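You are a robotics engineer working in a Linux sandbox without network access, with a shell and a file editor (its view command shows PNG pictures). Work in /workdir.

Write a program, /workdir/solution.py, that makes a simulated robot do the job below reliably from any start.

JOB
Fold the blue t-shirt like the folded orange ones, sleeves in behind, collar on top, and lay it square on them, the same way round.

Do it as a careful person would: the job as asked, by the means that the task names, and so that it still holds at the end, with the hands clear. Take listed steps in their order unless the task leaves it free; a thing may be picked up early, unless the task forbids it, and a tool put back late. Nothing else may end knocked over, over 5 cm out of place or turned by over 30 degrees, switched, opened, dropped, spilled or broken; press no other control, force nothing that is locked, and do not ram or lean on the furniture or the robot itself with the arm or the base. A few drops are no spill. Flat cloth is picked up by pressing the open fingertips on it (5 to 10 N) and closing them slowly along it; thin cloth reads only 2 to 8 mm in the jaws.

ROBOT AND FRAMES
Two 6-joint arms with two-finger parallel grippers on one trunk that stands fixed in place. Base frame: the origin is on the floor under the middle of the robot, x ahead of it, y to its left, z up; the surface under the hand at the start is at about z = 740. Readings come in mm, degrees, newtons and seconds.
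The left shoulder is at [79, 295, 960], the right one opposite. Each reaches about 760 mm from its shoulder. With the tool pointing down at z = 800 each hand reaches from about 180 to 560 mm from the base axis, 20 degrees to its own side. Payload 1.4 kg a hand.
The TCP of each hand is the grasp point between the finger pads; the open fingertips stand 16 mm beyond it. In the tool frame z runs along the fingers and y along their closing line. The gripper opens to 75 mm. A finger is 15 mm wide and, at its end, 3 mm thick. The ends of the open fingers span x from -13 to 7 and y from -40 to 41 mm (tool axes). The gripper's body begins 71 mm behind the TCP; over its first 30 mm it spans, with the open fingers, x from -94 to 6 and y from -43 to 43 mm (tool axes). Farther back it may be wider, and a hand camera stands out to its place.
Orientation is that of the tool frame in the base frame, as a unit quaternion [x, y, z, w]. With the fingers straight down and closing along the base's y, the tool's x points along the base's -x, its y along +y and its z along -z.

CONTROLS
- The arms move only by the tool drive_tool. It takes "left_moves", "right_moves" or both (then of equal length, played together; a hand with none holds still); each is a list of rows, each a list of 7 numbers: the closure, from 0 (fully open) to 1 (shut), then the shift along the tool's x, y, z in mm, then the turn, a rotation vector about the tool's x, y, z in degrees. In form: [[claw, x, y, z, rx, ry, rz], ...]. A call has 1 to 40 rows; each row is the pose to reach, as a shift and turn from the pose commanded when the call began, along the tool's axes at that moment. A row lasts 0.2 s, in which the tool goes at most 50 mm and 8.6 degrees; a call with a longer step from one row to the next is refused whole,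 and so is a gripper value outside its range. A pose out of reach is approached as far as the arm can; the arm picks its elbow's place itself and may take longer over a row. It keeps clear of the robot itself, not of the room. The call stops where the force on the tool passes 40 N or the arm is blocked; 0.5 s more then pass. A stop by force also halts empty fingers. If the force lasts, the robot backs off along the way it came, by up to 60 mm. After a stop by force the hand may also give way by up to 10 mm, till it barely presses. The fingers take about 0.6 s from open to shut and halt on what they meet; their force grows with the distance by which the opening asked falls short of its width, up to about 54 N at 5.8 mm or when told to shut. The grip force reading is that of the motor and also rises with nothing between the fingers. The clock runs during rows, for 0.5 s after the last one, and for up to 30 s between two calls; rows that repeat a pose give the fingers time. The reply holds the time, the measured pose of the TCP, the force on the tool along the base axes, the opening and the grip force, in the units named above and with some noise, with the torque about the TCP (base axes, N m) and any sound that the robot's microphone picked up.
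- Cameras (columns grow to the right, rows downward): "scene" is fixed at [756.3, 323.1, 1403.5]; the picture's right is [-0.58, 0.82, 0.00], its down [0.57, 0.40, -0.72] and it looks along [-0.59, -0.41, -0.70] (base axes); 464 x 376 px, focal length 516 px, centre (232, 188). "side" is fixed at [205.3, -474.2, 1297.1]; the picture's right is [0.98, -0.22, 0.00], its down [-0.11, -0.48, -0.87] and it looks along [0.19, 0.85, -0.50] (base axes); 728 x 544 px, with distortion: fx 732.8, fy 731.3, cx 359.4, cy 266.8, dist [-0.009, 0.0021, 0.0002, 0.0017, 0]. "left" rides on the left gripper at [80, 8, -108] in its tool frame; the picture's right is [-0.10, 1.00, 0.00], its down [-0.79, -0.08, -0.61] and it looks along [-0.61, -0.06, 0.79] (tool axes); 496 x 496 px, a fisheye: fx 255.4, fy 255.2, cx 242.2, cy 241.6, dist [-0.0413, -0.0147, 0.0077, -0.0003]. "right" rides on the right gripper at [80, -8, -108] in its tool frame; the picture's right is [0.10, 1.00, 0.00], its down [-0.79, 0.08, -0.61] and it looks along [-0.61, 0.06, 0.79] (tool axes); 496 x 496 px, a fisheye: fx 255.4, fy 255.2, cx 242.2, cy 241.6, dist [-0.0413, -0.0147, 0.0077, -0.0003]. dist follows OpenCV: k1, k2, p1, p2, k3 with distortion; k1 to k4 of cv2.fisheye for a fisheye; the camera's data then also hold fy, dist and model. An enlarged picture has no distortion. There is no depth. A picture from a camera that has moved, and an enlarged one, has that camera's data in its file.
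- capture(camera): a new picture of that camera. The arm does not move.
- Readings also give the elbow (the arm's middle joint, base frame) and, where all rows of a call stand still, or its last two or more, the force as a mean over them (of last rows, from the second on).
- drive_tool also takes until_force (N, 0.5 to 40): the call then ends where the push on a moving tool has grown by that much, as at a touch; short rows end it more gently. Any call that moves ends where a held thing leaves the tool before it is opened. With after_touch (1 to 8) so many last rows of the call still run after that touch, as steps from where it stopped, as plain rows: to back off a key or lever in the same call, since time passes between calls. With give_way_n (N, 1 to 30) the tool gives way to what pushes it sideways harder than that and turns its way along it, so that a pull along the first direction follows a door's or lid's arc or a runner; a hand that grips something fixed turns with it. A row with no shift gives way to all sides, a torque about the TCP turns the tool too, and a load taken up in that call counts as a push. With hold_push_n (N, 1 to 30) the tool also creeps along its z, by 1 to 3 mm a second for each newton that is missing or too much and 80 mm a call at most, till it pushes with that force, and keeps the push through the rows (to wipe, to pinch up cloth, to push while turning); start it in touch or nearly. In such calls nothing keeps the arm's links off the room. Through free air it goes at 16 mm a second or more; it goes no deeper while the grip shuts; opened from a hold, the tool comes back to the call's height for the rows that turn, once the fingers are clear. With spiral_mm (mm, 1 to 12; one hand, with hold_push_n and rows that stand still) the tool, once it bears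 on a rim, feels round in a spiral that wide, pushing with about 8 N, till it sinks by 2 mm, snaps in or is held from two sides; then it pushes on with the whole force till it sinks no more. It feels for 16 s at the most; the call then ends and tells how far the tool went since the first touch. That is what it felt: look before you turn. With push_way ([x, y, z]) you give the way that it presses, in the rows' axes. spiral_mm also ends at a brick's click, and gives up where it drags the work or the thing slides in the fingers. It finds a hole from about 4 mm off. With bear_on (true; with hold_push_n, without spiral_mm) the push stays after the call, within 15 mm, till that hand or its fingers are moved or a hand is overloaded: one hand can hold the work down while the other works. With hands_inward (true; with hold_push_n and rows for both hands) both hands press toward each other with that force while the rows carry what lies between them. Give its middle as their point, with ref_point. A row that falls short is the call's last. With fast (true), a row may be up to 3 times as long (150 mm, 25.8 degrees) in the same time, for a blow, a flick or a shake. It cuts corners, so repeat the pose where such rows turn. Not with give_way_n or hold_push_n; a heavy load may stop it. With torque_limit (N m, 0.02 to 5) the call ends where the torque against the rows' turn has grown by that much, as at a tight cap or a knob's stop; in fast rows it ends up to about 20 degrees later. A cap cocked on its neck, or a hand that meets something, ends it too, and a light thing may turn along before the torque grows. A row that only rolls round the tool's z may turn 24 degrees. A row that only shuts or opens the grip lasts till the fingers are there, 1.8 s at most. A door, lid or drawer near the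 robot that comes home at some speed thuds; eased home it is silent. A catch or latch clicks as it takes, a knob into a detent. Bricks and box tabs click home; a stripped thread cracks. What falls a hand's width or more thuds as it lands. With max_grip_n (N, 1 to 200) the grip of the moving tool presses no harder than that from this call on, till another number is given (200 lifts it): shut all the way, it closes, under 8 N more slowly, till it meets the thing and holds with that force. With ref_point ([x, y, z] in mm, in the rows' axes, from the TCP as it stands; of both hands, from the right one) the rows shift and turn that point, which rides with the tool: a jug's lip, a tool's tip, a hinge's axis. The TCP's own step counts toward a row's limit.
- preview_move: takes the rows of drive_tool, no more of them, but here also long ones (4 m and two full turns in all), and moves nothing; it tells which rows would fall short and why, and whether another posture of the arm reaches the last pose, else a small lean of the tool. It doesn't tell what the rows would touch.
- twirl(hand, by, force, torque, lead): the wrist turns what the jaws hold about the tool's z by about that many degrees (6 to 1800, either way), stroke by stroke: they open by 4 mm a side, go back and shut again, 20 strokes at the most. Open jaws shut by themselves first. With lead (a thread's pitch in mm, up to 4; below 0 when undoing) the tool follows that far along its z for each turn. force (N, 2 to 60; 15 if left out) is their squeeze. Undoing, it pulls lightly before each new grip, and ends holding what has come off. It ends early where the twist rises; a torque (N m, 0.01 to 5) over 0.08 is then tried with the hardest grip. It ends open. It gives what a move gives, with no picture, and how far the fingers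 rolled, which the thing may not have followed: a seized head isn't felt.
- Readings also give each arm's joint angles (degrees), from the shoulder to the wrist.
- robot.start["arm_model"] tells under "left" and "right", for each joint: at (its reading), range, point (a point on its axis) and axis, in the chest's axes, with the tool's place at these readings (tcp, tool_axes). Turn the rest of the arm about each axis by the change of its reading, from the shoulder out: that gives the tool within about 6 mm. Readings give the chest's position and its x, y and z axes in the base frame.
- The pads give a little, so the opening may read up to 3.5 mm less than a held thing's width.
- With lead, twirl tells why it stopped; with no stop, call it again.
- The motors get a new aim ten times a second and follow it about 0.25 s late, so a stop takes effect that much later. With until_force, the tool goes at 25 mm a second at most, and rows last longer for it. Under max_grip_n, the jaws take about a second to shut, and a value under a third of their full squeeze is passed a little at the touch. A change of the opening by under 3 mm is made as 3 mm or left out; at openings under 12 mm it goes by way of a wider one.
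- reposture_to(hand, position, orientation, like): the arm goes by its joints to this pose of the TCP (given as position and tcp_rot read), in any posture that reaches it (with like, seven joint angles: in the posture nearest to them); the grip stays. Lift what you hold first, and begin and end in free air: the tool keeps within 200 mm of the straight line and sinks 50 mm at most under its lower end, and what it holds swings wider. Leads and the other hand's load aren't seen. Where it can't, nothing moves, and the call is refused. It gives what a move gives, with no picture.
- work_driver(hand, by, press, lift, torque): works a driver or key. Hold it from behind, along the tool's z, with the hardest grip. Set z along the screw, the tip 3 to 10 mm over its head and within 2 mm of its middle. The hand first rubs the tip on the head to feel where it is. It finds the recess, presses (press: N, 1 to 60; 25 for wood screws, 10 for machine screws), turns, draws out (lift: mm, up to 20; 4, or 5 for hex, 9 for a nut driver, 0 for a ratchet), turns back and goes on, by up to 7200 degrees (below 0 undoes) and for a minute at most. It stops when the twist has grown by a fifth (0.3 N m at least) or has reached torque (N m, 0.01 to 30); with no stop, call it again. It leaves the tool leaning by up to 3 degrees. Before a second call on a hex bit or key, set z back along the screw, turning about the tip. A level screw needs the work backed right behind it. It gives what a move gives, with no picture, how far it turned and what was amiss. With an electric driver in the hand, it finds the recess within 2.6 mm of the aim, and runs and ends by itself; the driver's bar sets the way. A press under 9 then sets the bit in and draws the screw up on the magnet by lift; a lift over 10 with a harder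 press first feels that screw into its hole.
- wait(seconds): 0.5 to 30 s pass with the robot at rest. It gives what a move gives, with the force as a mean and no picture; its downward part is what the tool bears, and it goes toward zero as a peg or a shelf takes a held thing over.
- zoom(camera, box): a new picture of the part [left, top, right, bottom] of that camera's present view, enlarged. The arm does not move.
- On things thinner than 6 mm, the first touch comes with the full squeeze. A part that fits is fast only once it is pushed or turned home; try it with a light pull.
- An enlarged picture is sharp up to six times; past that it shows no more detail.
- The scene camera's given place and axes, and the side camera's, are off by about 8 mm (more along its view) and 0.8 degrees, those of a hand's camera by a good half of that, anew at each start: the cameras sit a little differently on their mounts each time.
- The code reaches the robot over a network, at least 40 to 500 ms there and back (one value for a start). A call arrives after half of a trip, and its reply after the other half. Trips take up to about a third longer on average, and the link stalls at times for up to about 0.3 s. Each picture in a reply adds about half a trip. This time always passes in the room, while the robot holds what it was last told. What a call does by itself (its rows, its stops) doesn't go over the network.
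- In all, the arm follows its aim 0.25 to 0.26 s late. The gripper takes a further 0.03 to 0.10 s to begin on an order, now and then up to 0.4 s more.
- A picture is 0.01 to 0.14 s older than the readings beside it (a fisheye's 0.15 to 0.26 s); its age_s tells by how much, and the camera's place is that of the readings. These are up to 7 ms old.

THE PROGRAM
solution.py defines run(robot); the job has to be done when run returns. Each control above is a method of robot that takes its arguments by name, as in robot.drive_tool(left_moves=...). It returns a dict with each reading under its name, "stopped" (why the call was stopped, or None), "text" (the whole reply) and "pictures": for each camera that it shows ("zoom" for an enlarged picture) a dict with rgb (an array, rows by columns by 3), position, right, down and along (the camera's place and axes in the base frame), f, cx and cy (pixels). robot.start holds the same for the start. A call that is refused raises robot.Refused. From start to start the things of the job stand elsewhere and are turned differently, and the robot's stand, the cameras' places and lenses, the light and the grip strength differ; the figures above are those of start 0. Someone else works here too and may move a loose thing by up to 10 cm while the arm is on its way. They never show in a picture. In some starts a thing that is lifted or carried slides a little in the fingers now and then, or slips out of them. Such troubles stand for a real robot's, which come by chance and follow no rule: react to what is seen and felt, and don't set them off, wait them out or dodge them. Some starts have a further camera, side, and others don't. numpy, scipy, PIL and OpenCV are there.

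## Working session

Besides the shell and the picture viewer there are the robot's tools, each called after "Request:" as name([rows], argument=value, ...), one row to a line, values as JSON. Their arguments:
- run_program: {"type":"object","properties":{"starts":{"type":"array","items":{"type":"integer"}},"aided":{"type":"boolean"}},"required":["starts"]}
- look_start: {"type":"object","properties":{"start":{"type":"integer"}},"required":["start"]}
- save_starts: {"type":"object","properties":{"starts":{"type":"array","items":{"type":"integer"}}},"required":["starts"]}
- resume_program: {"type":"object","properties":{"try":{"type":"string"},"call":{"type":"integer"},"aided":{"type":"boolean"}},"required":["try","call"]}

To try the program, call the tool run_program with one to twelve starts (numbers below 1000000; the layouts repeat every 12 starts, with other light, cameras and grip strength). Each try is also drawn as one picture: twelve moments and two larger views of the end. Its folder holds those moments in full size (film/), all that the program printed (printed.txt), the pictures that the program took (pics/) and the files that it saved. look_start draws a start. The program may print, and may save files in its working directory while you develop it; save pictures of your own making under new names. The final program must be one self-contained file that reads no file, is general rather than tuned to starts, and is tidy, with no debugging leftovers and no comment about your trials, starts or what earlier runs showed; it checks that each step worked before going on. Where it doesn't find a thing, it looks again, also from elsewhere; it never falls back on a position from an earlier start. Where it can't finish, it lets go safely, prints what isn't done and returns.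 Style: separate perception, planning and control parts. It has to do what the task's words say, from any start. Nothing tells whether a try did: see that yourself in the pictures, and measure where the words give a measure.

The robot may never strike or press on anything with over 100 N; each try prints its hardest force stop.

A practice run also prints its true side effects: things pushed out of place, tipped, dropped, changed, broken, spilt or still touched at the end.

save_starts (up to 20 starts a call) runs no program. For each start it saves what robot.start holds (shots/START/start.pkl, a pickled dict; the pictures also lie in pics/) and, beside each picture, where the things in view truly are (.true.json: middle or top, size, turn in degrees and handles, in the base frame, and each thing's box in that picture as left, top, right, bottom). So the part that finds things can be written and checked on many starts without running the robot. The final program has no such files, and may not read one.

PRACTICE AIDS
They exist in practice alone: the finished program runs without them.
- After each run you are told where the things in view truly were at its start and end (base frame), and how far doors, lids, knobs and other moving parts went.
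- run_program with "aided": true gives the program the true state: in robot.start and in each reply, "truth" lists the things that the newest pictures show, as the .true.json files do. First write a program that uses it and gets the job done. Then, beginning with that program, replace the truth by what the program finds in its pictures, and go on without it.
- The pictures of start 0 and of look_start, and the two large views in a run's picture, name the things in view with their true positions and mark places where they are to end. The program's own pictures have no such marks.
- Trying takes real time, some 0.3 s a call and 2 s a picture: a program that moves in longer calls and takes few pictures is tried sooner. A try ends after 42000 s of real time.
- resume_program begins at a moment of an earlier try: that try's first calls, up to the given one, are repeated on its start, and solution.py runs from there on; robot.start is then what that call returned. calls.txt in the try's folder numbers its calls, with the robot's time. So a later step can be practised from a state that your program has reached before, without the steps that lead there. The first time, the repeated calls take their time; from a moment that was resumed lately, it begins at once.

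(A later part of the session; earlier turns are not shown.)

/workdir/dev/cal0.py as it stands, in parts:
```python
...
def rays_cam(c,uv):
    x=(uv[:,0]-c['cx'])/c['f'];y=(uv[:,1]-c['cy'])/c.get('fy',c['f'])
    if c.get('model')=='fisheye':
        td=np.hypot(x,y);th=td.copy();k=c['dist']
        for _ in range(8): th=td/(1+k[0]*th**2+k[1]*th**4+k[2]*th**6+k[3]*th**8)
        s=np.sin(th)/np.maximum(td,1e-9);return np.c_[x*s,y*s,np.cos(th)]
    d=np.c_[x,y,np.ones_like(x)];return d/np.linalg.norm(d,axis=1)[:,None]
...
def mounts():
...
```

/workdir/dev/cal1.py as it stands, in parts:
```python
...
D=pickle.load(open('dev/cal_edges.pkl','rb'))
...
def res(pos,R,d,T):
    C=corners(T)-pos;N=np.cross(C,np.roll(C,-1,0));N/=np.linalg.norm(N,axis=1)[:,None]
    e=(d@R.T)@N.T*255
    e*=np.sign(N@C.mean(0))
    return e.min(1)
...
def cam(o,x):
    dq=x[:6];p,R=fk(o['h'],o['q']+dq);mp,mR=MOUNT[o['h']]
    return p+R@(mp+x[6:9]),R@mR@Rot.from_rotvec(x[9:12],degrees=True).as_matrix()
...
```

View /tmp/m.png

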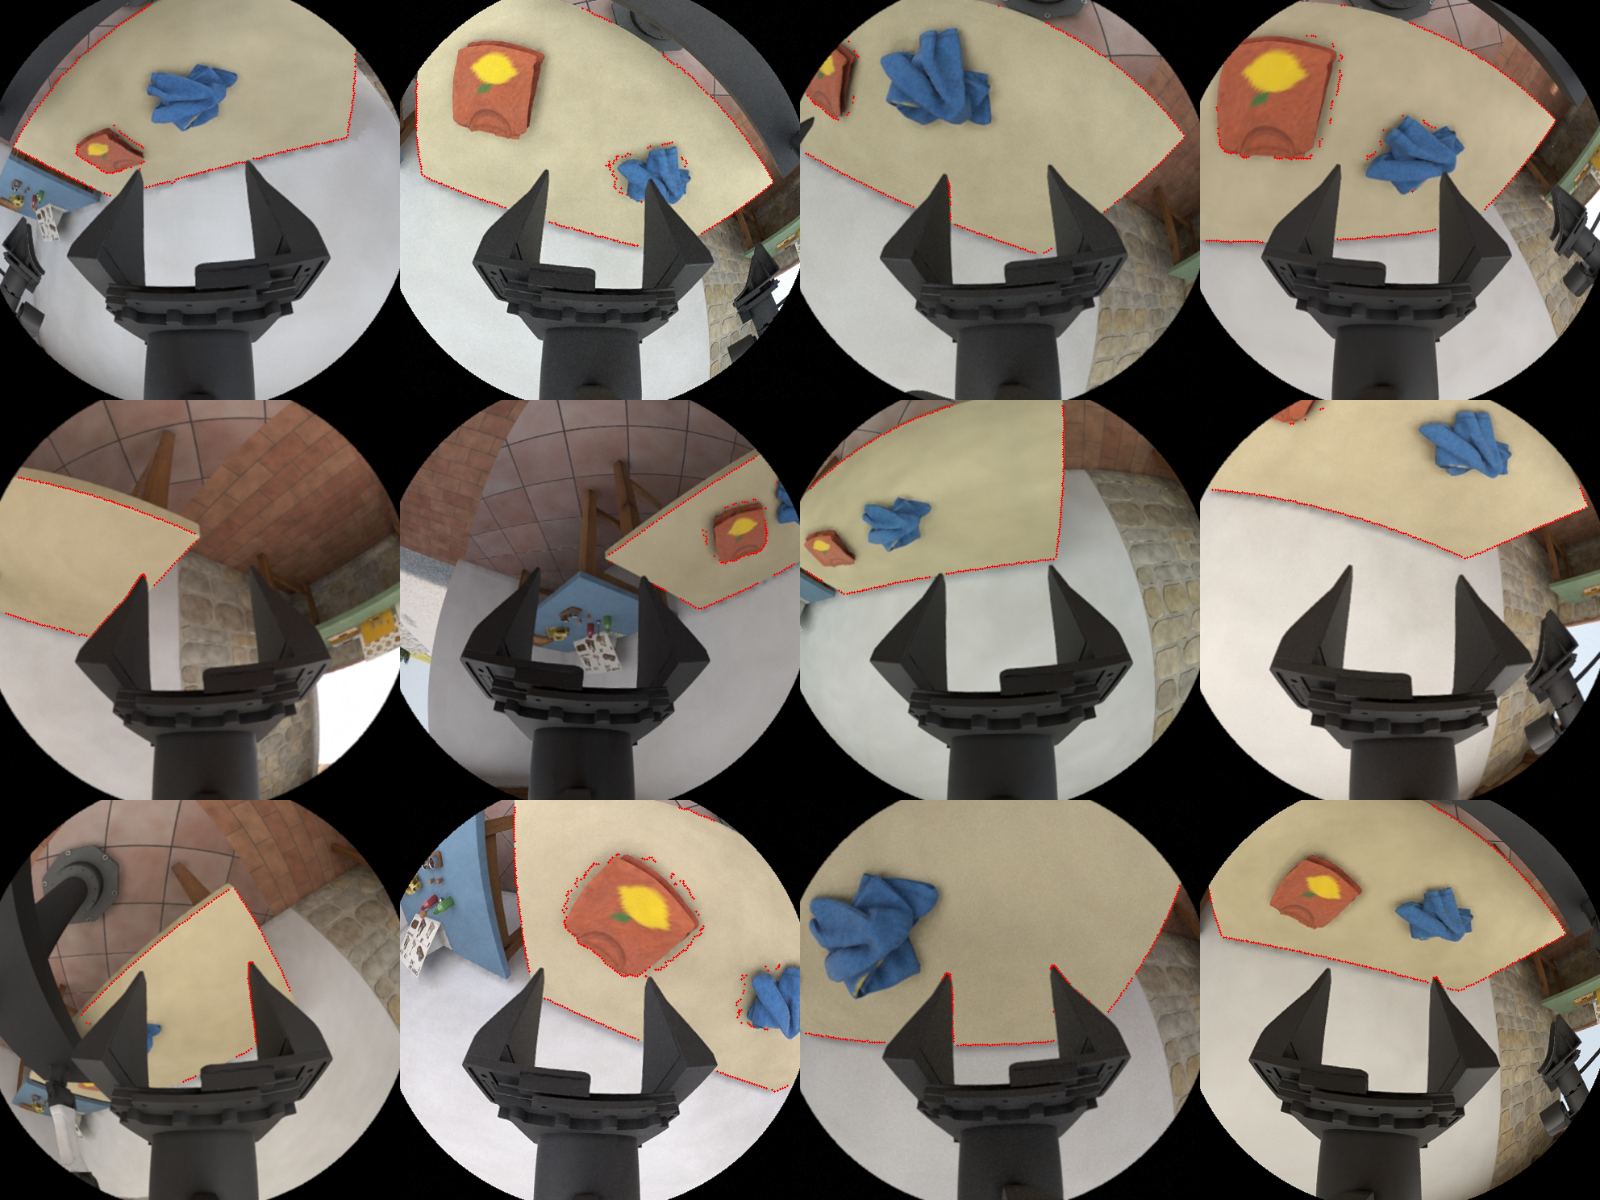

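```bash
cd /workdir; cat > dev/cal2.py <<'E'
import sys;sys.path.insert(0,'/workdir/dev')
from cal1 import *
def chain(hand,q):
    s=SIDE[hand];O=[];A=[]
    p=np.array([60,300.*s,960]);O.append(p);A.append(np.array([0,0,-s*1.]))
    R=rot('z',-s*q[0]);p=p+R@[20,0,0];O.append(p);A.append(R[:,1])
    R=R@rot('y',q[1]);p=p+R@[0,0,264];O.append(p);A.append(R[:,1])
    R=R@rot('y',q[2]-90);p=p+R@[245,0,60];O.append(p);A.append(R[:,1])
    R=R@rot('y',q[3]-90);p=p+R@[0,0,-74];O.append(p);A.append(s*R[:,0])
    R=R@rot('x',s*(q[4]-90));O.append(p);A.append(s*R[:,2]);R=R@rot('z',s*q[5])
    O=np.array(O);A=np.array(A)
    M=[(1.2,(O[1]+O[2])/2,2),(1.,(O[2]+O[3])/2,3),(.45,(O[3]+O[4])/2,4),(.4,p,5),(.6,p+R@[-5,0,-70],6)]
    tau=np.array([sum(m*9.81*np.cross(c-O[j],[0,0,-1])@A[j] for m,c,k in M if k>j) for j in range(6)])/1000
    return O,A,tau
def lemon(o):
    c=pickle.load(open(o['f'],'rb'))['pic'];l=np.log(c['rgb']+2.)
    m=((l[...,1]-l[...,2])>.9)&(l[...,0]-l[...,1]<.45)&(l[...,0]-l[...,1]>0)&(c['rgb'][...,0]>120)
    n,lab,st,ce=cv2.connectedComponentsWithStats(m.astype(np.uint8))
    if n<2 or st[1:,4].max()<200: return None
    v,u=np.nonzero(lab==1+np.argmax(st[1:,4]));return rays_cam(c,np.c_[u,v].astype(float))
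for st in map(int,sys.argv[1:]):
    obs=D[st];x=pickle.load(open(f'/tmp/cal_{st}.pkl','rb'))
    for o in obs:
        xx=x[5:17] if o['h']=='left' else x[17:]
        o['d']=o['d'][abs(res(*cam(o,xx),o['d'],x[:5]))<4][::2];o['O'],o['A'],o['tau']=chain(o['h'],o['q'])
    n=len(obs)
    sig=np.r_[[1,.7,.7,2.5,2.5,2.5],[3]*3,[.4]*3]
    def pose(o,x,e):
        xx=(x[5:17] if o['h']=='left' else x[17:29]).copy();xx[:6]+=e;xx[1:5]+=x[29:33]*o['tau'][1:5]
        return cam(o,xx)
    for mode in (0,1):
        def f(x):
            r=np.concatenate([res(*pose(o,x,0),o['d'],x[:5]) for o in obs])
            r=np.sign(r)*np.sqrt(np.log1p(r**2))
            return np.r_[r*.5,x[5:29]/np.r_[sig,sig],x[29:]/np.array([.1,.1,.5,.5])/(1 if mode else 1e-3)]
        s=least_squares(f,np.r_[x[:29],np.zeros(4)],x_scale=np.r_[10,10,.01,10,10,sig,sig,[.1]*4],max_nfev=10);y=s.x
        print(st,mode,'cost',round(s.cost,1),'T',y[:2],np.degrees(y[2]).round(2),y[3:5],'comp',str(y[29:].round(3).tolist()));print(' L',y[5:17]);print(' R',y[17:29])
    pile=[t for o in obs for t in o['truth'] if t['name'].startswith('fold') and t['centre'][2]>760][0]
    for h in SIDE:
        E=[];LM=[]
        for o in obs:
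            if o['h']!=h: continue
            def g(e):
                r=res(*pose(o,y,np.r_[e[0],0,0,e[1:]]),o['d'],y[:5]);return np.r_[np.sign(r)*np.sqrt(np.log1p(r**2)),e/.3]
            E.append(least_squares(g,np.zeros(4)).x)
            d=lemon(o)
            if d is not None:
                p,R=pose(o,y,0);d=d@R.T;t=(781-p[2])/d[:,2];P=p+d*t[:,None];w=t**3
                LM.append(rot('z',-pile['yaw'])@((P*w[:,None]).sum(0)/w.sum()-pile['centre']))
        for j in range(4): print('   ',h,'J',[1,4,5,6][j],' '.join(f'{e[j]*10:3.0f}' for e in E))
        print('    lemon',' '.join(f'({p[0]:.0f},{p[1]:.0f})' for p in LM))
E
(python3 dev/cal2.py 0 2 > /tmp/a.txt & python3 dev/cal2.py 1 3 >/tmp/b.txt; wait; cat /tmp/a.txt /tmp/b.txt)
```

```text
0 0 cost 81.3 T [545.1 -57.9] -0.82 [1294.3  710.2] comp [0.0, 0.0, -0.0, 0.0]
 L [ 0.8  0.7 -0.5  1.1 -0.2  2.4 -1.2 -0.5 -3.3 -0.5  0.  -0. ]
 R [-1.5  0.8  0.1  2.4 -2.1  0.6 -3.4  2.  -0.7 -0.2 -0.  -0.1]
0 1 cost 72.9 T [542.  -58.5] -0.91 [1295.  710.] comp [0.052, -0.028, 0.013, 0.667]
 L [ 0.9 -0.3 -0.3  1.6 -0.3  2.4 -2.5 -0.1 -0.9 -0.4  0.  -0.1]
 R [-1.7 -0.2  0.4  3.  -2.1  0.5 -4.3  1.6  1.  -0.1 -0.  -0.1]
    left J 1   1  -1   0   1  -1  -0  -2   1  -1  -0  -1  -1  -0   1
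    left J 4   0  -0  -0   0   0   0   1  -0  -0  -0   0  -1  -1   0
    left J 5   1  -1   1   0   0  -1  -0   1  -1  -0   0  -0  -1   1
    left J 6   0  -1   1  -1  -1  -2  -0  -1   1   0   0   1  -0  -0
    lemon (4,-85) (7,-85)
    right J 1   1  -1  -0   0  -1  -0  -0   1  -1  -1  -2   0  -1  -0
    right J 4   0  -1   1   0   1   0   1   0   0   0  -0  -2  -1   0
    right J 5   1  -0   2   1   1  -1   1  -0  -1  -1  -0  -1  -1   1
    right J 6  -1   0   0  -1  -1  -2  -2  -1   1  -0   0  -0   1  -0
    lemon (2,-89) (1,-89) (0,-88) (-1,-87) (-0,-88) (6,-95) (3,-85) (1,-87) (0,-87) (-0,-85) (-2,-85) (-1,-88) (-1,-88) (1,-89)
2 0 cost 70.7 T [ 610.6 -155.3] -0.3 [1298.5  711.4] comp [0.0, 0.0, -0.0, 0.0]
 L [ 0.5  0.5 -0.4 -1.6  0.4  3.   2.5 -2.  -9.1 -0.3  0.3  0.3]
 R [ 0.   0.5  0.6 -2.2  0.8  0.8  0.3  2.8  1.1 -0.3  0.  -0.1]
2 1 cost 61.0 T [ 607.6 -157.7] -0.51 [1300.9  712.6] comp [0.046, 0.032, -0.005, 0.463]
 L [ 0.7 -0.5 -0.4 -1.1  0.3  2.9  1.4 -2.1 -6.9 -0.1  0.3  0.3]
 R [-0.2 -0.6  0.7 -1.6  0.8  0.7 -0.2  2.7  2.2 -0.2  0.  -0.1]
    left J 1   1  -1  -0  -0   1   0  -1   0  -1  -0  -1  -0  -0   0
    left J 4   0  -0  -0   1   0   0   0   0   1  -0   1   0  -1   0
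    left J 5   0  -1   1   0   1  -1  -0  -0  -1  -0   0  -1  -0   1
    left J 6   1  -1   1  -1  -0  -2  -1  -2   1   0   1   1   0   1
    lemon (3,-68)
    right J 1   1  -0  -0  -0  -1   2  -1   1  -1  -0  -0   0   1  -0
    right J 4   0  -0   1   0   1   0   1  -0   0  -0  -0  -0  -1   0
    right J 5   0  -0   2   1   1   0   0   1  -1  -0  -1  -1  -1   1
    right J 6  -0  -0   2   0  -0  -0  -0  -1   0  -0   0   0  -1   0
    lemon (1,-70) (0,-70) (-1,-69) (-0,-69) (0,-70) (1,-69) (-2,-69) (-1,-67) (-27,-46) (-1,-69) (-0,-69) (-1,-69)
1 0 cost 88.3 T [547.5  -3.2] -0.4 [1294.1  709.9] comp [0.0, 0.0, -0.0, 0.0]
 L [ 1.   0.5 -0.1  0.6  1.6  1.   2.8 -0.9 -5.5 -0.9  0.2  0.2]
 R [-0.9  0.7 -0.3  2.3 -1.8  0.   6.3  1.1 -8.4 -0.4 -0.3 -0.3]
1 1 cost 72.1 T [543.3  -3.4] -0.45 [1294.5  709.5] comp [0.069, 0.046, 0.246, 0.885]
 L [ 1.  -1.   0.1  1.2  1.6  0.9  1.  -0.5 -2.1 -0.8  0.2  0.2]
 R [-1.  -0.8 -0.1  2.9 -1.8 -0.1  4.8  0.7 -5.3 -0.3 -0.3 -0.3]
    left J 1   1  -0  -0   0  -0   0  -2   0  -0  -1  -1  -0  -1   1
    left J 4  -0  -0   0   0   1   0   1   1  -0   0   0  -0  -1   0
    left J 5   1  -1   1   1   0   0  -0  -0  -0  -0   0  -1  -1   1
    left J 6  -0  -1   1  -1  -2  -1  -1  -1   1   1   0   2   1  -0
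    lemon 
    right J 1   1  -0  -1  -1  -0   1  -2   1   0  -1  -1   1   0  -0
    right J 4   0  -0   0   1   0   0   1   0   1  -0   0  -0  -1   0
    right J 5   1  -1   1   1   1   0   0   0  -1  -0  -0  -2  -1   1
    right J 6  -0  -2   1   0  -1  -0  -2  -1   1  -1  -0   0  -0   0
    lemon (-8,-84) (-8,-84) (-9,-83) (-8,-82) (-8,-81) (-43,-74) (-9,-82) (-7,-81) (-7,-76) (-8,-79) (-8,-83) (-8,-83)
3 0 cost 85.2 T [600.2 -68.8] -1.74 [1301.   713.7] comp [0.0, 0.0, 0.0, 0.0]
 L [ 2.4  0.7 -0.2 -1.1  1.1 -2.7 -1.2  6.2 -3.  -0.  -0.1 -0.3]
 R [-1.7  0.5 -0.1  3.3  0.5 -0.6  1.8  3.4 -8.2 -0.5  0.5  0.2]
3 1 cost 75.7 T [597.6 -69.5] -1.83 [1301.3  713.9] comp [0.048, 0.037, 0.193, 0.705]
 L [ 2.5 -0.5 -0.1 -0.7  1.1 -2.7 -2.6  6.4 -0.   0.1 -0.1 -0.3]
 R [-1.9 -0.6  0.1  3.6  0.4 -0.6  0.8  3.4 -6.1 -0.4  0.5  0.2]
    left J 1   0   0  -1   1   1   0  -2   1  -1  -0  -1   0  -1  -1
    left J 4  -0   0  -0  -0  -0   0   1  -0   1   0  -0   0  -0   0
    left J 5  -0  -0   0  -0   0  -0  -1   1  -0   0  -0  -0  -0   0
    left J 6   1  -0   0  -0   0  -1  -0  -0   2   0  -0  -0  -1   2
    lemon (4,-85) (6,-86) (4,-85) (12,-86) (-3,-78) (11,-85) (6,-86)
    right J 1   1  -0  -2   0  -0   1  -1   1  -0  -1  -1   1  -1  -0
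    right J 4   1  -0   0   1   1  -0   1  -0   0  -0  -0   0  -1   1
    right J 5   2  -1   2   1   2   1   1   1  -1  -1  -1  -2  -3   1
    right J 6  -0  -1  -0  -0   0   0  -2  -1   1  -0   0  -0  -3   1
    lemon (8,-86) (9,-85) (7,-85) (6,-85) (6,-85) (7,-83) (7,-85) (8,-84) (6,-78) (7,-83) (8,-85) (7,-85)
```

```bash
cd /workdir; mkdir -p src; cat > src/a_base.py <<'E'
"""Fold the blue t-shirt like the orange ones and lay it square on their pile."""
import itertools
from dataclasses import dataclass

import cv2
import numpy as np
from scipy import ndimage
from scipy.optimize import least_squares
from scipy.spatial import cKDTree
from scipy.spatial.transform import Rotation

# Lengths are in mm and angles in degrees, in the base frame, unless said otherwise.
HANDS = ("left", "right")
SIDE = {"left": 1.0, "right": -1.0}
OTHER = {"left": "right", "right": "left"}
TABLE_Z = 740.0


class Failure(Exception):
    """A step of the job could not be done."""


# ======================================================================================
# Geometry and the arm's kinematics
# ======================================================================================

def unit(v):
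    v = np.asarray(v, float)
    return v / np.maximum(np.linalg.norm(v, axis=-1, keepdims=True), 1e-9)


def norm(v):
    return np.linalg.norm(v, axis=-1)


def heading(angle):
    return np.array([np.cos(np.radians(angle)), np.sin(np.radians(angle))])


def bearing(v):
    return np.degrees(np.arctan2(v[1], v[0]))


def wrap(angle, period=360.0):
    return (angle + period / 2) % period - period / 2


def left_of(v):
    return np.stack([-v[..., 1], v[..., 0]], -1)


def at_height(xy, height):
    """The point that lies `height` above the table at xy."""
    return np.array([xy[0], xy[1], TABLE_Z + height])


def rot_x(angle):
    c, s = heading(angle)
    return np.array([[1, 0, 0], [0, c, -s], [0, s, c]])


def rot_y(angle):
    c, s = heading(angle)
    return np.array([[c, 0, s], [0, 1, 0], [-s, 0, c]])


def rot_z(angle):
    c, s = heading(angle)
    return np.array([[c, -s, 0], [s, c, 0], [0, 0, 1]])


def rot_vector(vector):
    return cv2.Rodrigues(np.radians(np.asarray(vector, float)))[0]


def turn_between(first, second):
    """Rotation vector from one orientation to another, in the axes of the first."""
    return Rotation.from_matrix(first.T @ second).as_rotvec(degrees=True)


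TOOL_DOWN = np.diag([-1.0, 1.0, -1.0])
UPPER_ARM, FOREARM, FOREARM_RISE, WRIST = 264.0, 245.0, 60.0, 74.0
WRIST_TO_TCP = np.array([44.0, 0.0, 166.3])
JOINT_LOW = np.array([-148.0, -88.0, 2.0, -88.0, 2.0, -118.0])
JOINT_HIGH = np.array([173.0, 118.0, 175.0, 88.0, 178.0, 118.0])
FINGERTIP = 16.0
OPENING = 75.0


def shoulder(hand):
    return np.array([60.0, 300.0 * SIDE[hand], 960.0])


def tool_axes(yaw, tilt=0.0, roll=0.0):
    """Fingers that lean by `tilt` from straight down toward `yaw`; unrolled, they close level."""
    return rot_z(yaw) @ rot_y(-tilt) @ rot_z(roll) @ TOOL_DOWN


def arm_chain(hand, q):
    """Shoulder, elbow, forearm end, wrist and TCP, and the tool's axes, at joint angles q."""
    axes = rot_z(-SIDE[hand] * q[0])
    points = [shoulder(hand) + axes @ [20.0, 0.0, 0.0]]
    for angle, link in ((q[1], [0, 0, UPPER_ARM]), (q[2] - 90, [FOREARM, 0, FOREARM_RISE]),
                        (q[3] - 90, [0, 0, -WRIST])):
        axes = axes @ rot_y(angle)
        points.append(points[-1] + axes @ link)
    axes = axes @ rot_x(SIDE[hand] * (q[4] - 90)) @ rot_z(SIDE[hand] * q[5]) @ TOOL_DOWN
    return np.array(points + [points[-1] + axes @ WRIST_TO_TCP]), axes


def tool_pose(hand, q):
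    points, axes = arm_chain(hand, q)
    return points[-1], axes


def joints_for(hand, position, axes):
    """Joint angles that give this tool pose, or None if the arm is too short."""
    wrist = position - axes @ WRIST_TO_TCP - shoulder(hand)
    azimuth = bearing(wrist)
    m = rot_z(-azimuth) @ axes @ TOOL_DOWN
    pitch = np.arctan2(m[0, 2], m[2, 2])
    out = np.hypot(wrist[0], wrist[1]) - 20.0 + WRIST * np.sin(pitch)
    up = wrist[2] + WRIST * np.cos(pitch)
    forearm = np.hypot(FOREARM, FOREARM_RISE)
    cosine = (out ** 2 + up ** 2 - UPPER_ARM ** 2 - forearm ** 2) / (2 * UPPER_ARM * forearm)
    if abs(cosine) > 1:
        return None
    bend = np.arccos(cosine)
    lean = np.arctan2(out, up) - np.arctan2(forearm * np.sin(bend), UPPER_ARM + forearm * cosine)
    elbow = bend + np.arctan2(FOREARM_RISE, FOREARM)
    swing, roll = -np.arcsin(np.clip(m[1, 2], -1, 1)), np.arctan2(m[1, 0], m[1, 1])
    q = np.degrees([0.0, lean, elbow, pitch - lean - elbow, SIDE[hand] * swing, SIDE[hand] * roll])
    return wrap(q + [-SIDE[hand] * azimuth, 0, 0, 180, 90, 0])


def joint_margin(q):
    """How many degrees the posture keeps from the joints' ends and from a stretched elbow."""
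    if q is None:
        return -90.0
    return min((q - JOINT_LOW).min(), (JOINT_HIGH - q).min(), q[2] - 24.0)


def bent_joints(hand, q, offsets):
    """Where the links stand when the motors read q: off by `offsets` and sagging a little."""
    points, _ = arm_chain(hand, q)
    out = (points - shoulder(hand))[:, :2] @ heading(-SIDE[hand] * q[0])
    wrist_load = out[3:].mean()
    sag = [0.0, 1.0e-3 * (out[1] + 2 * wrist_load - 3 * out[0]),
           0.7e-3 * (wrist_load - out[1]), 2.0e-3 * (wrist_load - out[2]), 0.0, 0.0]
    return q + offsets + sag
E
cat > src/b_vision.py <<'E'


# ======================================================================================
# Perception: cameras, colours and the calibration of the arms on the table's edges
# ======================================================================================

class Picture:
    """A picture of a hand's camera with its lens and the joint readings at which it was taken."""

    def __init__(self, hand, data, joints):
        self.hand, self.joints = hand, joints
        self.rgb = np.asarray(data["rgb"])
        self.centre = np.array([data["cx"], data["cy"]])
        self.focal = np.array([data["f"], data.get("fy", data["f"])])
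        self.fisheye = np.asarray(data["dist"]) if data.get("model") == "fisheye" else None
        self.position = self.axes = None
        self.colour = cv2.GaussianBlur(self.rgb.astype(np.float32), (0, 0), 0.8) + 2.0
        logs = np.log(self.colour)
        self.red_green = logs[..., 0] - logs[..., 1]
        self.green_blue = logs[..., 1] - logs[..., 2]
        self.brightness = self.colour.mean(2)

    def _stretch(self, angle):
        return 1 + sum(k * angle ** (2 * i + 2) for i, k in enumerate(self.fisheye))

    def camera_rays(self, pixels):
        xy = (np.asarray(pixels, float) + 0.5 - self.centre) / self.focal
        if self.fisheye is None:
            return unit(np.concatenate([xy, np.ones_like(xy[..., :1])], -1))
        radius = angle = norm(xy)[..., None]
        for _ in range(6):
            angle = radius / self._stretch(angle)
        return np.concatenate([unit(xy) * np.sin(angle), np.cos(angle)], -1)

    def rays(self, pixels):
        return self.camera_rays(pixels) @ self.axes.T

    def project(self, points):
        """Pixels of these points; far outside the picture for points behind the lens."""
        local = (np.asarray(points, float) - self.position) @ self.axes
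        angle = np.minimum(np.arctan2(norm(local[..., :2]), local[..., 2]), 1.4)[..., None]
        radius = np.tan(angle) if self.fisheye is None else angle * self._stretch(angle)
        return unit(local[..., :2]) * radius * self.focal + self.centre - 0.5

    def on_plane(self, pixels, z):
        rays = self.rays(pixels)
        reach = (z - self.position[2]) / np.minimum(rays[..., 2:], -1e-3)
        return (self.position + rays * reach)[..., :2]

    def blue(self):
        return (self.red_green + self.green_blue < -0.42) & (self.red_green < -0.2)

    def orange(self):
        return (self.red_green > 0.55) & (self.brightness > 35)

    def yellow(self):
        return (self.green_blue > 0.75) & (self.red_green > -0.05) & (self.red_green < 0.45)

    def robot(self):
        grey = (abs(self.red_green) < 0.16) & (abs(self.green_blue) < 0.14)
        return (grey & (self.brightness < 105)) | (self.brightness < 16)

    def table(self):
        """The largest smooth patch of the table's colour."""
        beige = ((self.green_blue > 0.13) & (self.green_blue < 0.5) & (self.red_green > -0.08)
                 & (self.red_green < 0.22) & (self.brightness > 85))
        core = largest_patch(shrink(beige, 4))
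        if core.sum() < 1500:
            return np.zeros_like(core)
        logs = np.log(self.colour)
        slope = np.sqrt((cv2.Sobel(logs, -1, 1, 0) ** 2 + cv2.Sobel(logs, -1, 0, 1) ** 2).sum(2)) / 8
        alike = ((abs(self.red_green - np.median(self.red_green[core])) < 0.07)
                 & (abs(self.green_blue - np.median(self.green_blue[core])) < 0.11)
                 & (self.brightness > 0.6 * np.median(self.brightness[core])) & (slope < 0.035))
        return largest_patch(grow(shrink(alike, 2), 2))


def disc(radius):
    return cv2.getStructuringElement(cv2.MORPH_ELLIPSE, (2 * radius + 1, 2 * radius + 1))


def grow(mask, radius):
    return cv2.dilate(mask.astype(np.uint8), disc(radius)) > 0


def shrink(mask, radius):
    return cv2.erode(mask.astype(np.uint8), disc(radius)) > 0


def largest_patch(mask):
    count, labels, stats, _ = cv2.connectedComponentsWithStats(mask.astype(np.uint8), connectivity=4)
    if count < 2:
        return np.zeros(mask.shape, bool)
    return labels == 1 + np.argmax(stats[1:, cv2.CC_STAT_AREA])


def outer_contour(mask):
    """The longest outer contour of a mask as (column, row) pairs; empty if there is none."""
    contours, _ = cv2.findContours(mask.astype(np.uint8), cv2.RETR_EXTERNAL, cv2.CHAIN_APPROX_NONE)
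    return max(contours, key=len)[:, 0].astype(float) if contours else np.zeros((0, 2))


def sample(image, pixels):
    """Values of an image at fractional (column, row) pixels, given as a two-dimensional array."""
    return cv2.remap(image.astype(np.float32), pixels.astype(np.float32), None, cv2.INTER_LINEAR)


def table_edge_rays(picture):
    """Rays, in the camera's axes, to the places where the table top meets the room."""
    outline = outer_contour(picture.table())
    if len(outline) < 50:
        return np.zeros((0, 3))
    outline = ndimage.gaussian_filter1d(outline, 3, axis=0, mode="wrap")
    outward = left_of(unit(np.roll(outline, -3, 0) - np.roll(outline, 3, 0)))[::5]
    steps = np.arange(-4, 8.01, 0.25)
    probes = outline[::5, None] + outward[:, None] * steps[:, None]
    profile = sample(picture.colour, probes)
    change = norm(profile[:, 4:] - profile[:, :-4])
    best = change.argmax(1)
    edge = probes[np.arange(len(best)), best + 2]
    in_front = grow(shrink(picture.robot(), 1), 7) | grow(shrink(picture.blue() | picture.orange(), 2), 14)
    size = np.array(picture.rgb.shape[1::-1])
    good = ((change.max(1) > 5) & (best > 2) & (best < 40) & (sample(in_front, edge[None])[0] == 0)
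            & (edge.min(1) > 6) & ((size - edge).min(1) > 7))
    return picture.camera_rays(edge[good])


@dataclass
class Rectangle:
    """A level rectangle: `length` runs along `angle`, `width` across it."""
    centre: np.ndarray
    angle: float
    length: float
    width: float

    @property
    def along(self):
        return heading(self.angle)

    def point(self, along, across):
        return self.centre + along * self.along + across * left_of(self.along)

    def local(self, points):
        return (np.asarray(points)[..., :2] - self.centre) @ np.stack([self.along, left_of(self.along)], 1)

    def corners(self):
        return np.array([self.point(i * self.length / 2, j * self.width / 2)
                         for i, j in ((-1, -1), (1, -1), (1, 1), (-1, 1))])

    def outside(self, points):
        """How far points lie outside the rectangle; negative inside."""
        over = abs(self.local(points)) - [self.length / 2, self.width / 2]
        return norm(np.maximum(over, 0)) + np.minimum(over.max(-1), 0)

    @classmethod
    def around(cls, points):
        centre, (length, width), angle = cv2.minAreaRect(np.asarray(points, np.float32))
        return cls(np.array(centre, float), angle, length, width)


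class Calibration:
    """Each arm's joint offsets and camera seat, fitted so that all pictures agree on the table."""

    SPREAD = np.array([1.0, 0.5, 0.5, 2.5, 2.5, 2.5, 2.5, 2.5, 2.5, 0.35, 0.35, 0.35])

    def __init__(self, start):
        self.errors = {hand: np.zeros(12) for hand in HANDS}
        self.table = None
        self.sightings = []
        self.mounts = {}
        for hand in HANDS:
            data = start["pictures"][hand]
            axes = Rotation.from_quat(start[hand + "_tcp_rot"]).as_matrix()
            lens = Rotation.from_matrix(np.stack([data["right"], data["down"], data["along"]], 1))
            self.mounts[hand] = (axes.T @ (data["position"] - np.array(start[hand + "_position"])),
                                 axes.T @ lens.as_matrix())

    def true_pose(self, hand, readings):
        return tool_pose(hand, bent_joints(hand, readings, self.errors[hand][:6]))

    def readings_for(self, hand, joints):
        """The motor readings at which the links truly stand at these joint angles."""
        return 2 * joints - bent_joints(hand, joints, self.errors[hand][:6])

    def camera_pose(self, hand, readings, errors=None):
        errors = self.errors[hand] if errors is None else errors
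        position, axes = tool_pose(hand, bent_joints(hand, readings, errors[:6]))
        seat, lens = self.mounts[hand]
        return position + axes @ (seat + errors[6:9]), axes @ lens @ rot_vector(errors[9:])

    def locate(self, picture):
        picture.position, picture.axes = self.camera_pose(picture.hand, picture.joints)
        return picture

    def fit(self, pictures):
        """Fit anew with these pictures added; returns the share of edge points that agree."""
        self.sightings += [(p.hand, p.joints, table_edge_rays(p)) for p in pictures]
        table = self.table or self._rough_table(pictures)
        spread = np.tile(self.SPREAD, 2)
        x = np.r_[table.centre, table.angle, table.length, table.width, *self.errors.values()]
        for tolerance in (1.0,) if self.table else (20.0, 6.0, 2.0, 1.0):
            def residuals(x):
                miss = self._misses(x) / tolerance
                return np.r_[0.4 * np.sign(miss) * np.sqrt(np.log1p(miss ** 2)), x[5:] / spread]
            x = least_squares(residuals, x, x_scale=np.r_[10, 10, 1, 10, 10, spread], max_nfev=10).x
        self.table = Rectangle(x[:2], *x[2:5])
        self.errors = {"left": x[5:17], "right": x[17:]}
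        return np.mean(abs(self._misses(x)) < 2.0)

    def _rough_table(self, pictures):
        grid = Grid((-900, -1400), (1500, 1400), 10.0)
        votes = sum(grid.warp(self.locate(p), p.table(), TABLE_Z) for p in pictures)
        outline = outer_contour(largest_patch(shrink(votes > 1.5, 2)))
        if len(outline) < 50:
            raise Failure("the table was not found")
        return Rectangle.around(grid.to_world(outline))

    def _misses(self, x):
        """By how many pixels each edge point misses the table's outline under the guess x."""
        corners = np.c_[Rectangle(x[:2], *x[2:5]).corners(), np.full(4, TABLE_Z)]
        misses = []
        for hand, joints, rays in self.sightings:
            position, axes = self.camera_pose(hand, joints, x[5:17] if hand == "left" else x[17:])
            towards = corners - position
            normals = unit(np.cross(np.roll(towards, -1, 0), towards))
            misses.append(255.0 * (rays @ (normals @ axes).T).min(1))
        return np.concatenate(misses)


class Grid:
    """A map of the table from above: columns run along x, rows along y."""

    def __init__(self, low, high, cell):
        self.low, self.cell = np.array(low, float), cell
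        columns, rows = np.ceil((np.array(high) - self.low) / cell).astype(int)
        self.shape = (rows, columns)
        self.points = self.to_world(np.stack(np.meshgrid(np.arange(columns), np.arange(rows)), -1))

    def to_world(self, cells):
        return self.low + self.cell * np.asarray(cells, float)

    def to_cells(self, points):
        return (np.asarray(points, float) - self.low) / self.cell

    def pixels(self, picture, z):
        return picture.project(np.dstack([self.points, np.full(self.shape, z)]))

    def warp(self, picture, image, z):
        return sample(image, self.pixels(picture, z))
E
cat > dev/build.py <<'E'
import glob,sys
src=''.join(open(f).read() for f in sorted(glob.glob('/workdir/src/*.py')))
open('/workdir/dev/sol.py','w').write(src)
E
python3 dev/build.py; cat > dev/cal3.py <<'E'
import sys,glob,time,pickle;sys.path.insert(0,'/workdir/dev')
from sol import *
np.set_printoptions(precision=1,suppress=True,linewidth=160)
D=pickle.load(open('dev/cal_edges.pkl','rb'))
for st in map(int,sys.argv[1:]):
    s=pickle.load(open(f'shots/{st}/start.pkl','rb'))
    P=[Picture(o['h'],pickle.load(open(o['f'],'rb'))['pic'],o['q']) for o in D[st]]
    C=Calibration(s);t=time.time();a=C.fit(P)
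    print(st,round(a,2),round(time.time()-t,1),C.table,'\n  ',C.errors['left'],C.errors['right'])
    piles=[t for o in D[st] for t in o['truth'] if t['name'].startswith('fold') and t['centre'][2]>760]
    pickle.dump((C,piles[-1],D[st][0]['truth']),open(f'dev/cal_{st}.pkl','wb'))
    LM=[]
    for p in P:
        C.locate(p);m=largest_patch(p.yellow())
        if m.sum()>300:
            v,u=np.nonzero(m);X=p.on_plane(np.c_[u,v],781);w=norm(np.c_[X,np.full(len(X),781)]-p.position)**3
            LM.append((rot_z(-piles[0]['yaw'])[:2,:2]@((X*w[:,None]).sum(0)/w.sum()-piles[0]['centre'][:2])))
    print('   lemon',np.median(LM,0),len(LM),piles[0]['centre'],piles[-1]['centre'])
E
(python3 dev/cal3.py 0 1 2 3 4 5 > /tmp/a.txt & python3 dev/cal3.py 6 7 8 9 10 11 >/tmp/b.txt; wait; cat /tmp/a.txt /tmp/b.txt)
```

```text
0 0.92 13.7 Rectangle(centre=array([539.4, -58.9]), angle=np.float64(89.05129338212326), length=np.float64(1296.0151262390127), width=np.float64(710.0444243750829)) 
   [ 0.8 -1.2 -0.3  1.8 -0.4  2.3 -3.2 -0.2 -0.5 -0.  -0.  -0.1] [-1.8 -1.   0.3  3.2 -2.2  0.5 -4.5  0.6  1.9  0.1 -0.  -0. ]
   lemon [  1.9 -88.9] 17 [560.0, -316.0, 771.0] [560.0, -316.0, 771.0]
1 0.85 12.1 Rectangle(centre=array([542.6,  -2.3]), angle=np.float64(89.62516083179341), length=np.float64(1294.983790125338), width=np.float64(708.307482826641)) 
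   [ 0.7 -1.4 -0.1  1.6  1.4  0.6 -0.8 -1.4 -1.6 -0.6  0.1  0.2] [-0.9 -1.3 -0.2  3.4 -1.8  0.1  2.1 -0.6 -2.6 -0.1 -0.3 -0.2]
   lemon [ -8.  -80.2] 12 [450.0, -377.0, 771.0] [450.0, -377.0, 771.0]
2 0.92 8.3 Rectangle(centre=array([ 606.4, -158.8]), angle=np.float64(-0.5493521264633049), length=np.float64(712.4683407769701), width=np.float64(1302.7593337364133)) 
   [ 0.6 -1.4 -0.2 -0.9  0.2  2.9  0.2 -2.2 -4.7  0.1  0.2  0.2] [-0.3 -1.5  0.6 -1.2  0.7  0.7 -1.4  2.3  3.6 -0.   0.  -0.1]
   lemon [  1.1 -69. ] 12 [494.0, -412.0, 771.0] [494.0, -412.0, 771.0]
3 0.94 3.5 Rectangle(centre=array([596. , -67.5]), angle=np.float64(-1.6505023775100132), length=np.float64(714.4272435219249), width=np.float64(1303.0658267477743)) 
   [ 2.1 -1.3  0.  -0.3  0.9 -3.  -2.3  4.8  0.6  0.3 -0.2 -0.3] [-1.7 -1.6 -0.1  4.3  0.4 -0.7 -0.9  2.3 -2.7 -0.2  0.4  0.2]
   lemon [  6.5 -85.7] 20 [443.0, -321.0, 771.0] [443.0, -321.0, 771.0]
4 0.94 4.6 Rectangle(centre=array([ 437.7, -482.5]), angle=np.float64(44.39336048340272), length=np.float64(1320.584034059759), width=np.float64(721.9572676959614)) 
   [ 1.4 -1.4  0.2  1.8  0.7  0.2  0.6 -0.3 -0.6 -0.4 -0.1 -0.1] [-0.  -1.2  0.1  4.9  2.5 -3.   1.6  0.8  0.7 -0.1  0.1 -0.1]
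   lemon [-2208.2 -1375.5] 9 [141.0, -578.0, 771.0] [141.0, -578.0, 771.0]
5 0.9 3.9 Rectangle(centre=array([527.9, 330.5]), angle=np.float64(44.14619989930055), length=np.float64(717.9965475357757), width=np.float64(1316.6796818374473)) 
   [ 0.3 -1.4  0.1  0.4 -0.1 -1.2  4.5  2.2 -2.5 -0.1 -0.2 -0.3] [-1.  -1.2 -0.2  1.2 -2.5 -1.6  2.5  2.6 -5.4  0.2  0.1 -0.1]
   lemon [ -6.2 -75.7] 28 [611.0, 74.0, 771.0] [611.0, 74.0, 771.0]
6 0.88 13.9 Rectangle(centre=array([ 606.8, -197.9]), angle=np.float64(90.2013170087776), length=np.float64(1303.2105637242596), width=np.float64(714.1176727807931)) 
   [-0.5 -1.3  0.1  0.1 -0.3 -1.1 -2.8  0.3 -1.2  0.3 -0.2 -0.2] [ 0.2 -1.7 -0.1  0.5 -0.4 -0.8  3.2  0.3 -3.6 -0.1 -0.3 -0.3]
   lemon [ -8.  -70.4] 12 [536.0, -462.0, 771.0] [536.0, -462.0, 771.0]
7 0.92 10.7 Rectangle(centre=array([555.5, -90.2]), angle=np.float64(0.6354918403588864), length=np.float64(709.2683277522165), width=np.float64(1292.9381299514562)) 
   [-0.9 -1.4 -0.5  1.3  0.  -1.8  0.4 -1.4 -5.  -0.1  0.1  0.2] [ 1.5 -1.2 -0.3 -1.7  1.1  0.7 -2.8 -1.   0.6 -0.4 -0.   0.1]
   lemon [-18.  -64.3] 10 [416.0, -426.0, 771.0] [416.0, -426.0, 771.0]
8 0.94 9.3 Rectangle(centre=array([ 407. , -447.2]), angle=np.float64(45.100737396482266), length=np.float64(1053.0633041037233), width=np.float64(714.4118305871665)) 
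   [-0.1 -1.1  0.1 -0.  -1.2 -2.  -2.1  0.5 -2.3 -0.6 -0.3 -0.2] [-0.9 -1.5  0.1 -0.2 -2.9  2.3 -3.2 -1.4 -1.4 -0.5 -0.2  0. ]Traceback (most recent call last):
  File "/workdir/dev/cal3.py", line 11, in <module>
    pickle.dump((C,piles[-1],D[st][0]['truth']),open(f'dev/cal_{st}.pkl','wb'))
                   ~~~~~^^^^
IndexError: list index out of range
```

```bash
cd /workdir; cat > dev/cal4.py <<'E'
import sys,glob,time,pickle;sys.path.insert(0,'/workdir/dev')
from sol import *
D=pickle.load(open('dev/cal_edges.pkl','rb'));ims=[]
for st in range(8):
    C,pile,_=pickle.load(open(f'dev/cal_{st}.pkl','rb'))
    best=None
    for o in D[st]:
        p=C.locate(Picture(o['h'],pickle.load(open(o['f'],'rb'))['pic'],o['q']))
        r=Rectangle(np.array(pile['centre'][:2]),pile['yaw'],215,244)
        uv=p.project(np.c_[r.corners(),[781]*4]);sc=cv2.contourArea(uv.astype(np.float32)) if (uv.min()>5 and uv.max()<490 and uv[:,1].max()<215) else 0
        if best is None or sc>best[0]: best=(sc,p)
    g=Grid(r.centre-170,r.centre+170,1.);im=g.warp(best[1],best[1].rgb,781).astype(np.uint8)[...,::-1].copy()
    cv2.polylines(im,[g.to_cells(r.corners()).astype(np.int32)],True,(0,255,0),1);ims.append(im[::-1][:340,:340])
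cv2.imwrite('/tmp/m.png',np.vstack([np.hstack(ims[:4]),np.hstack(ims[4:])]))
E
python3 dev/cal4.py && echo ok
```

```text
ok
```

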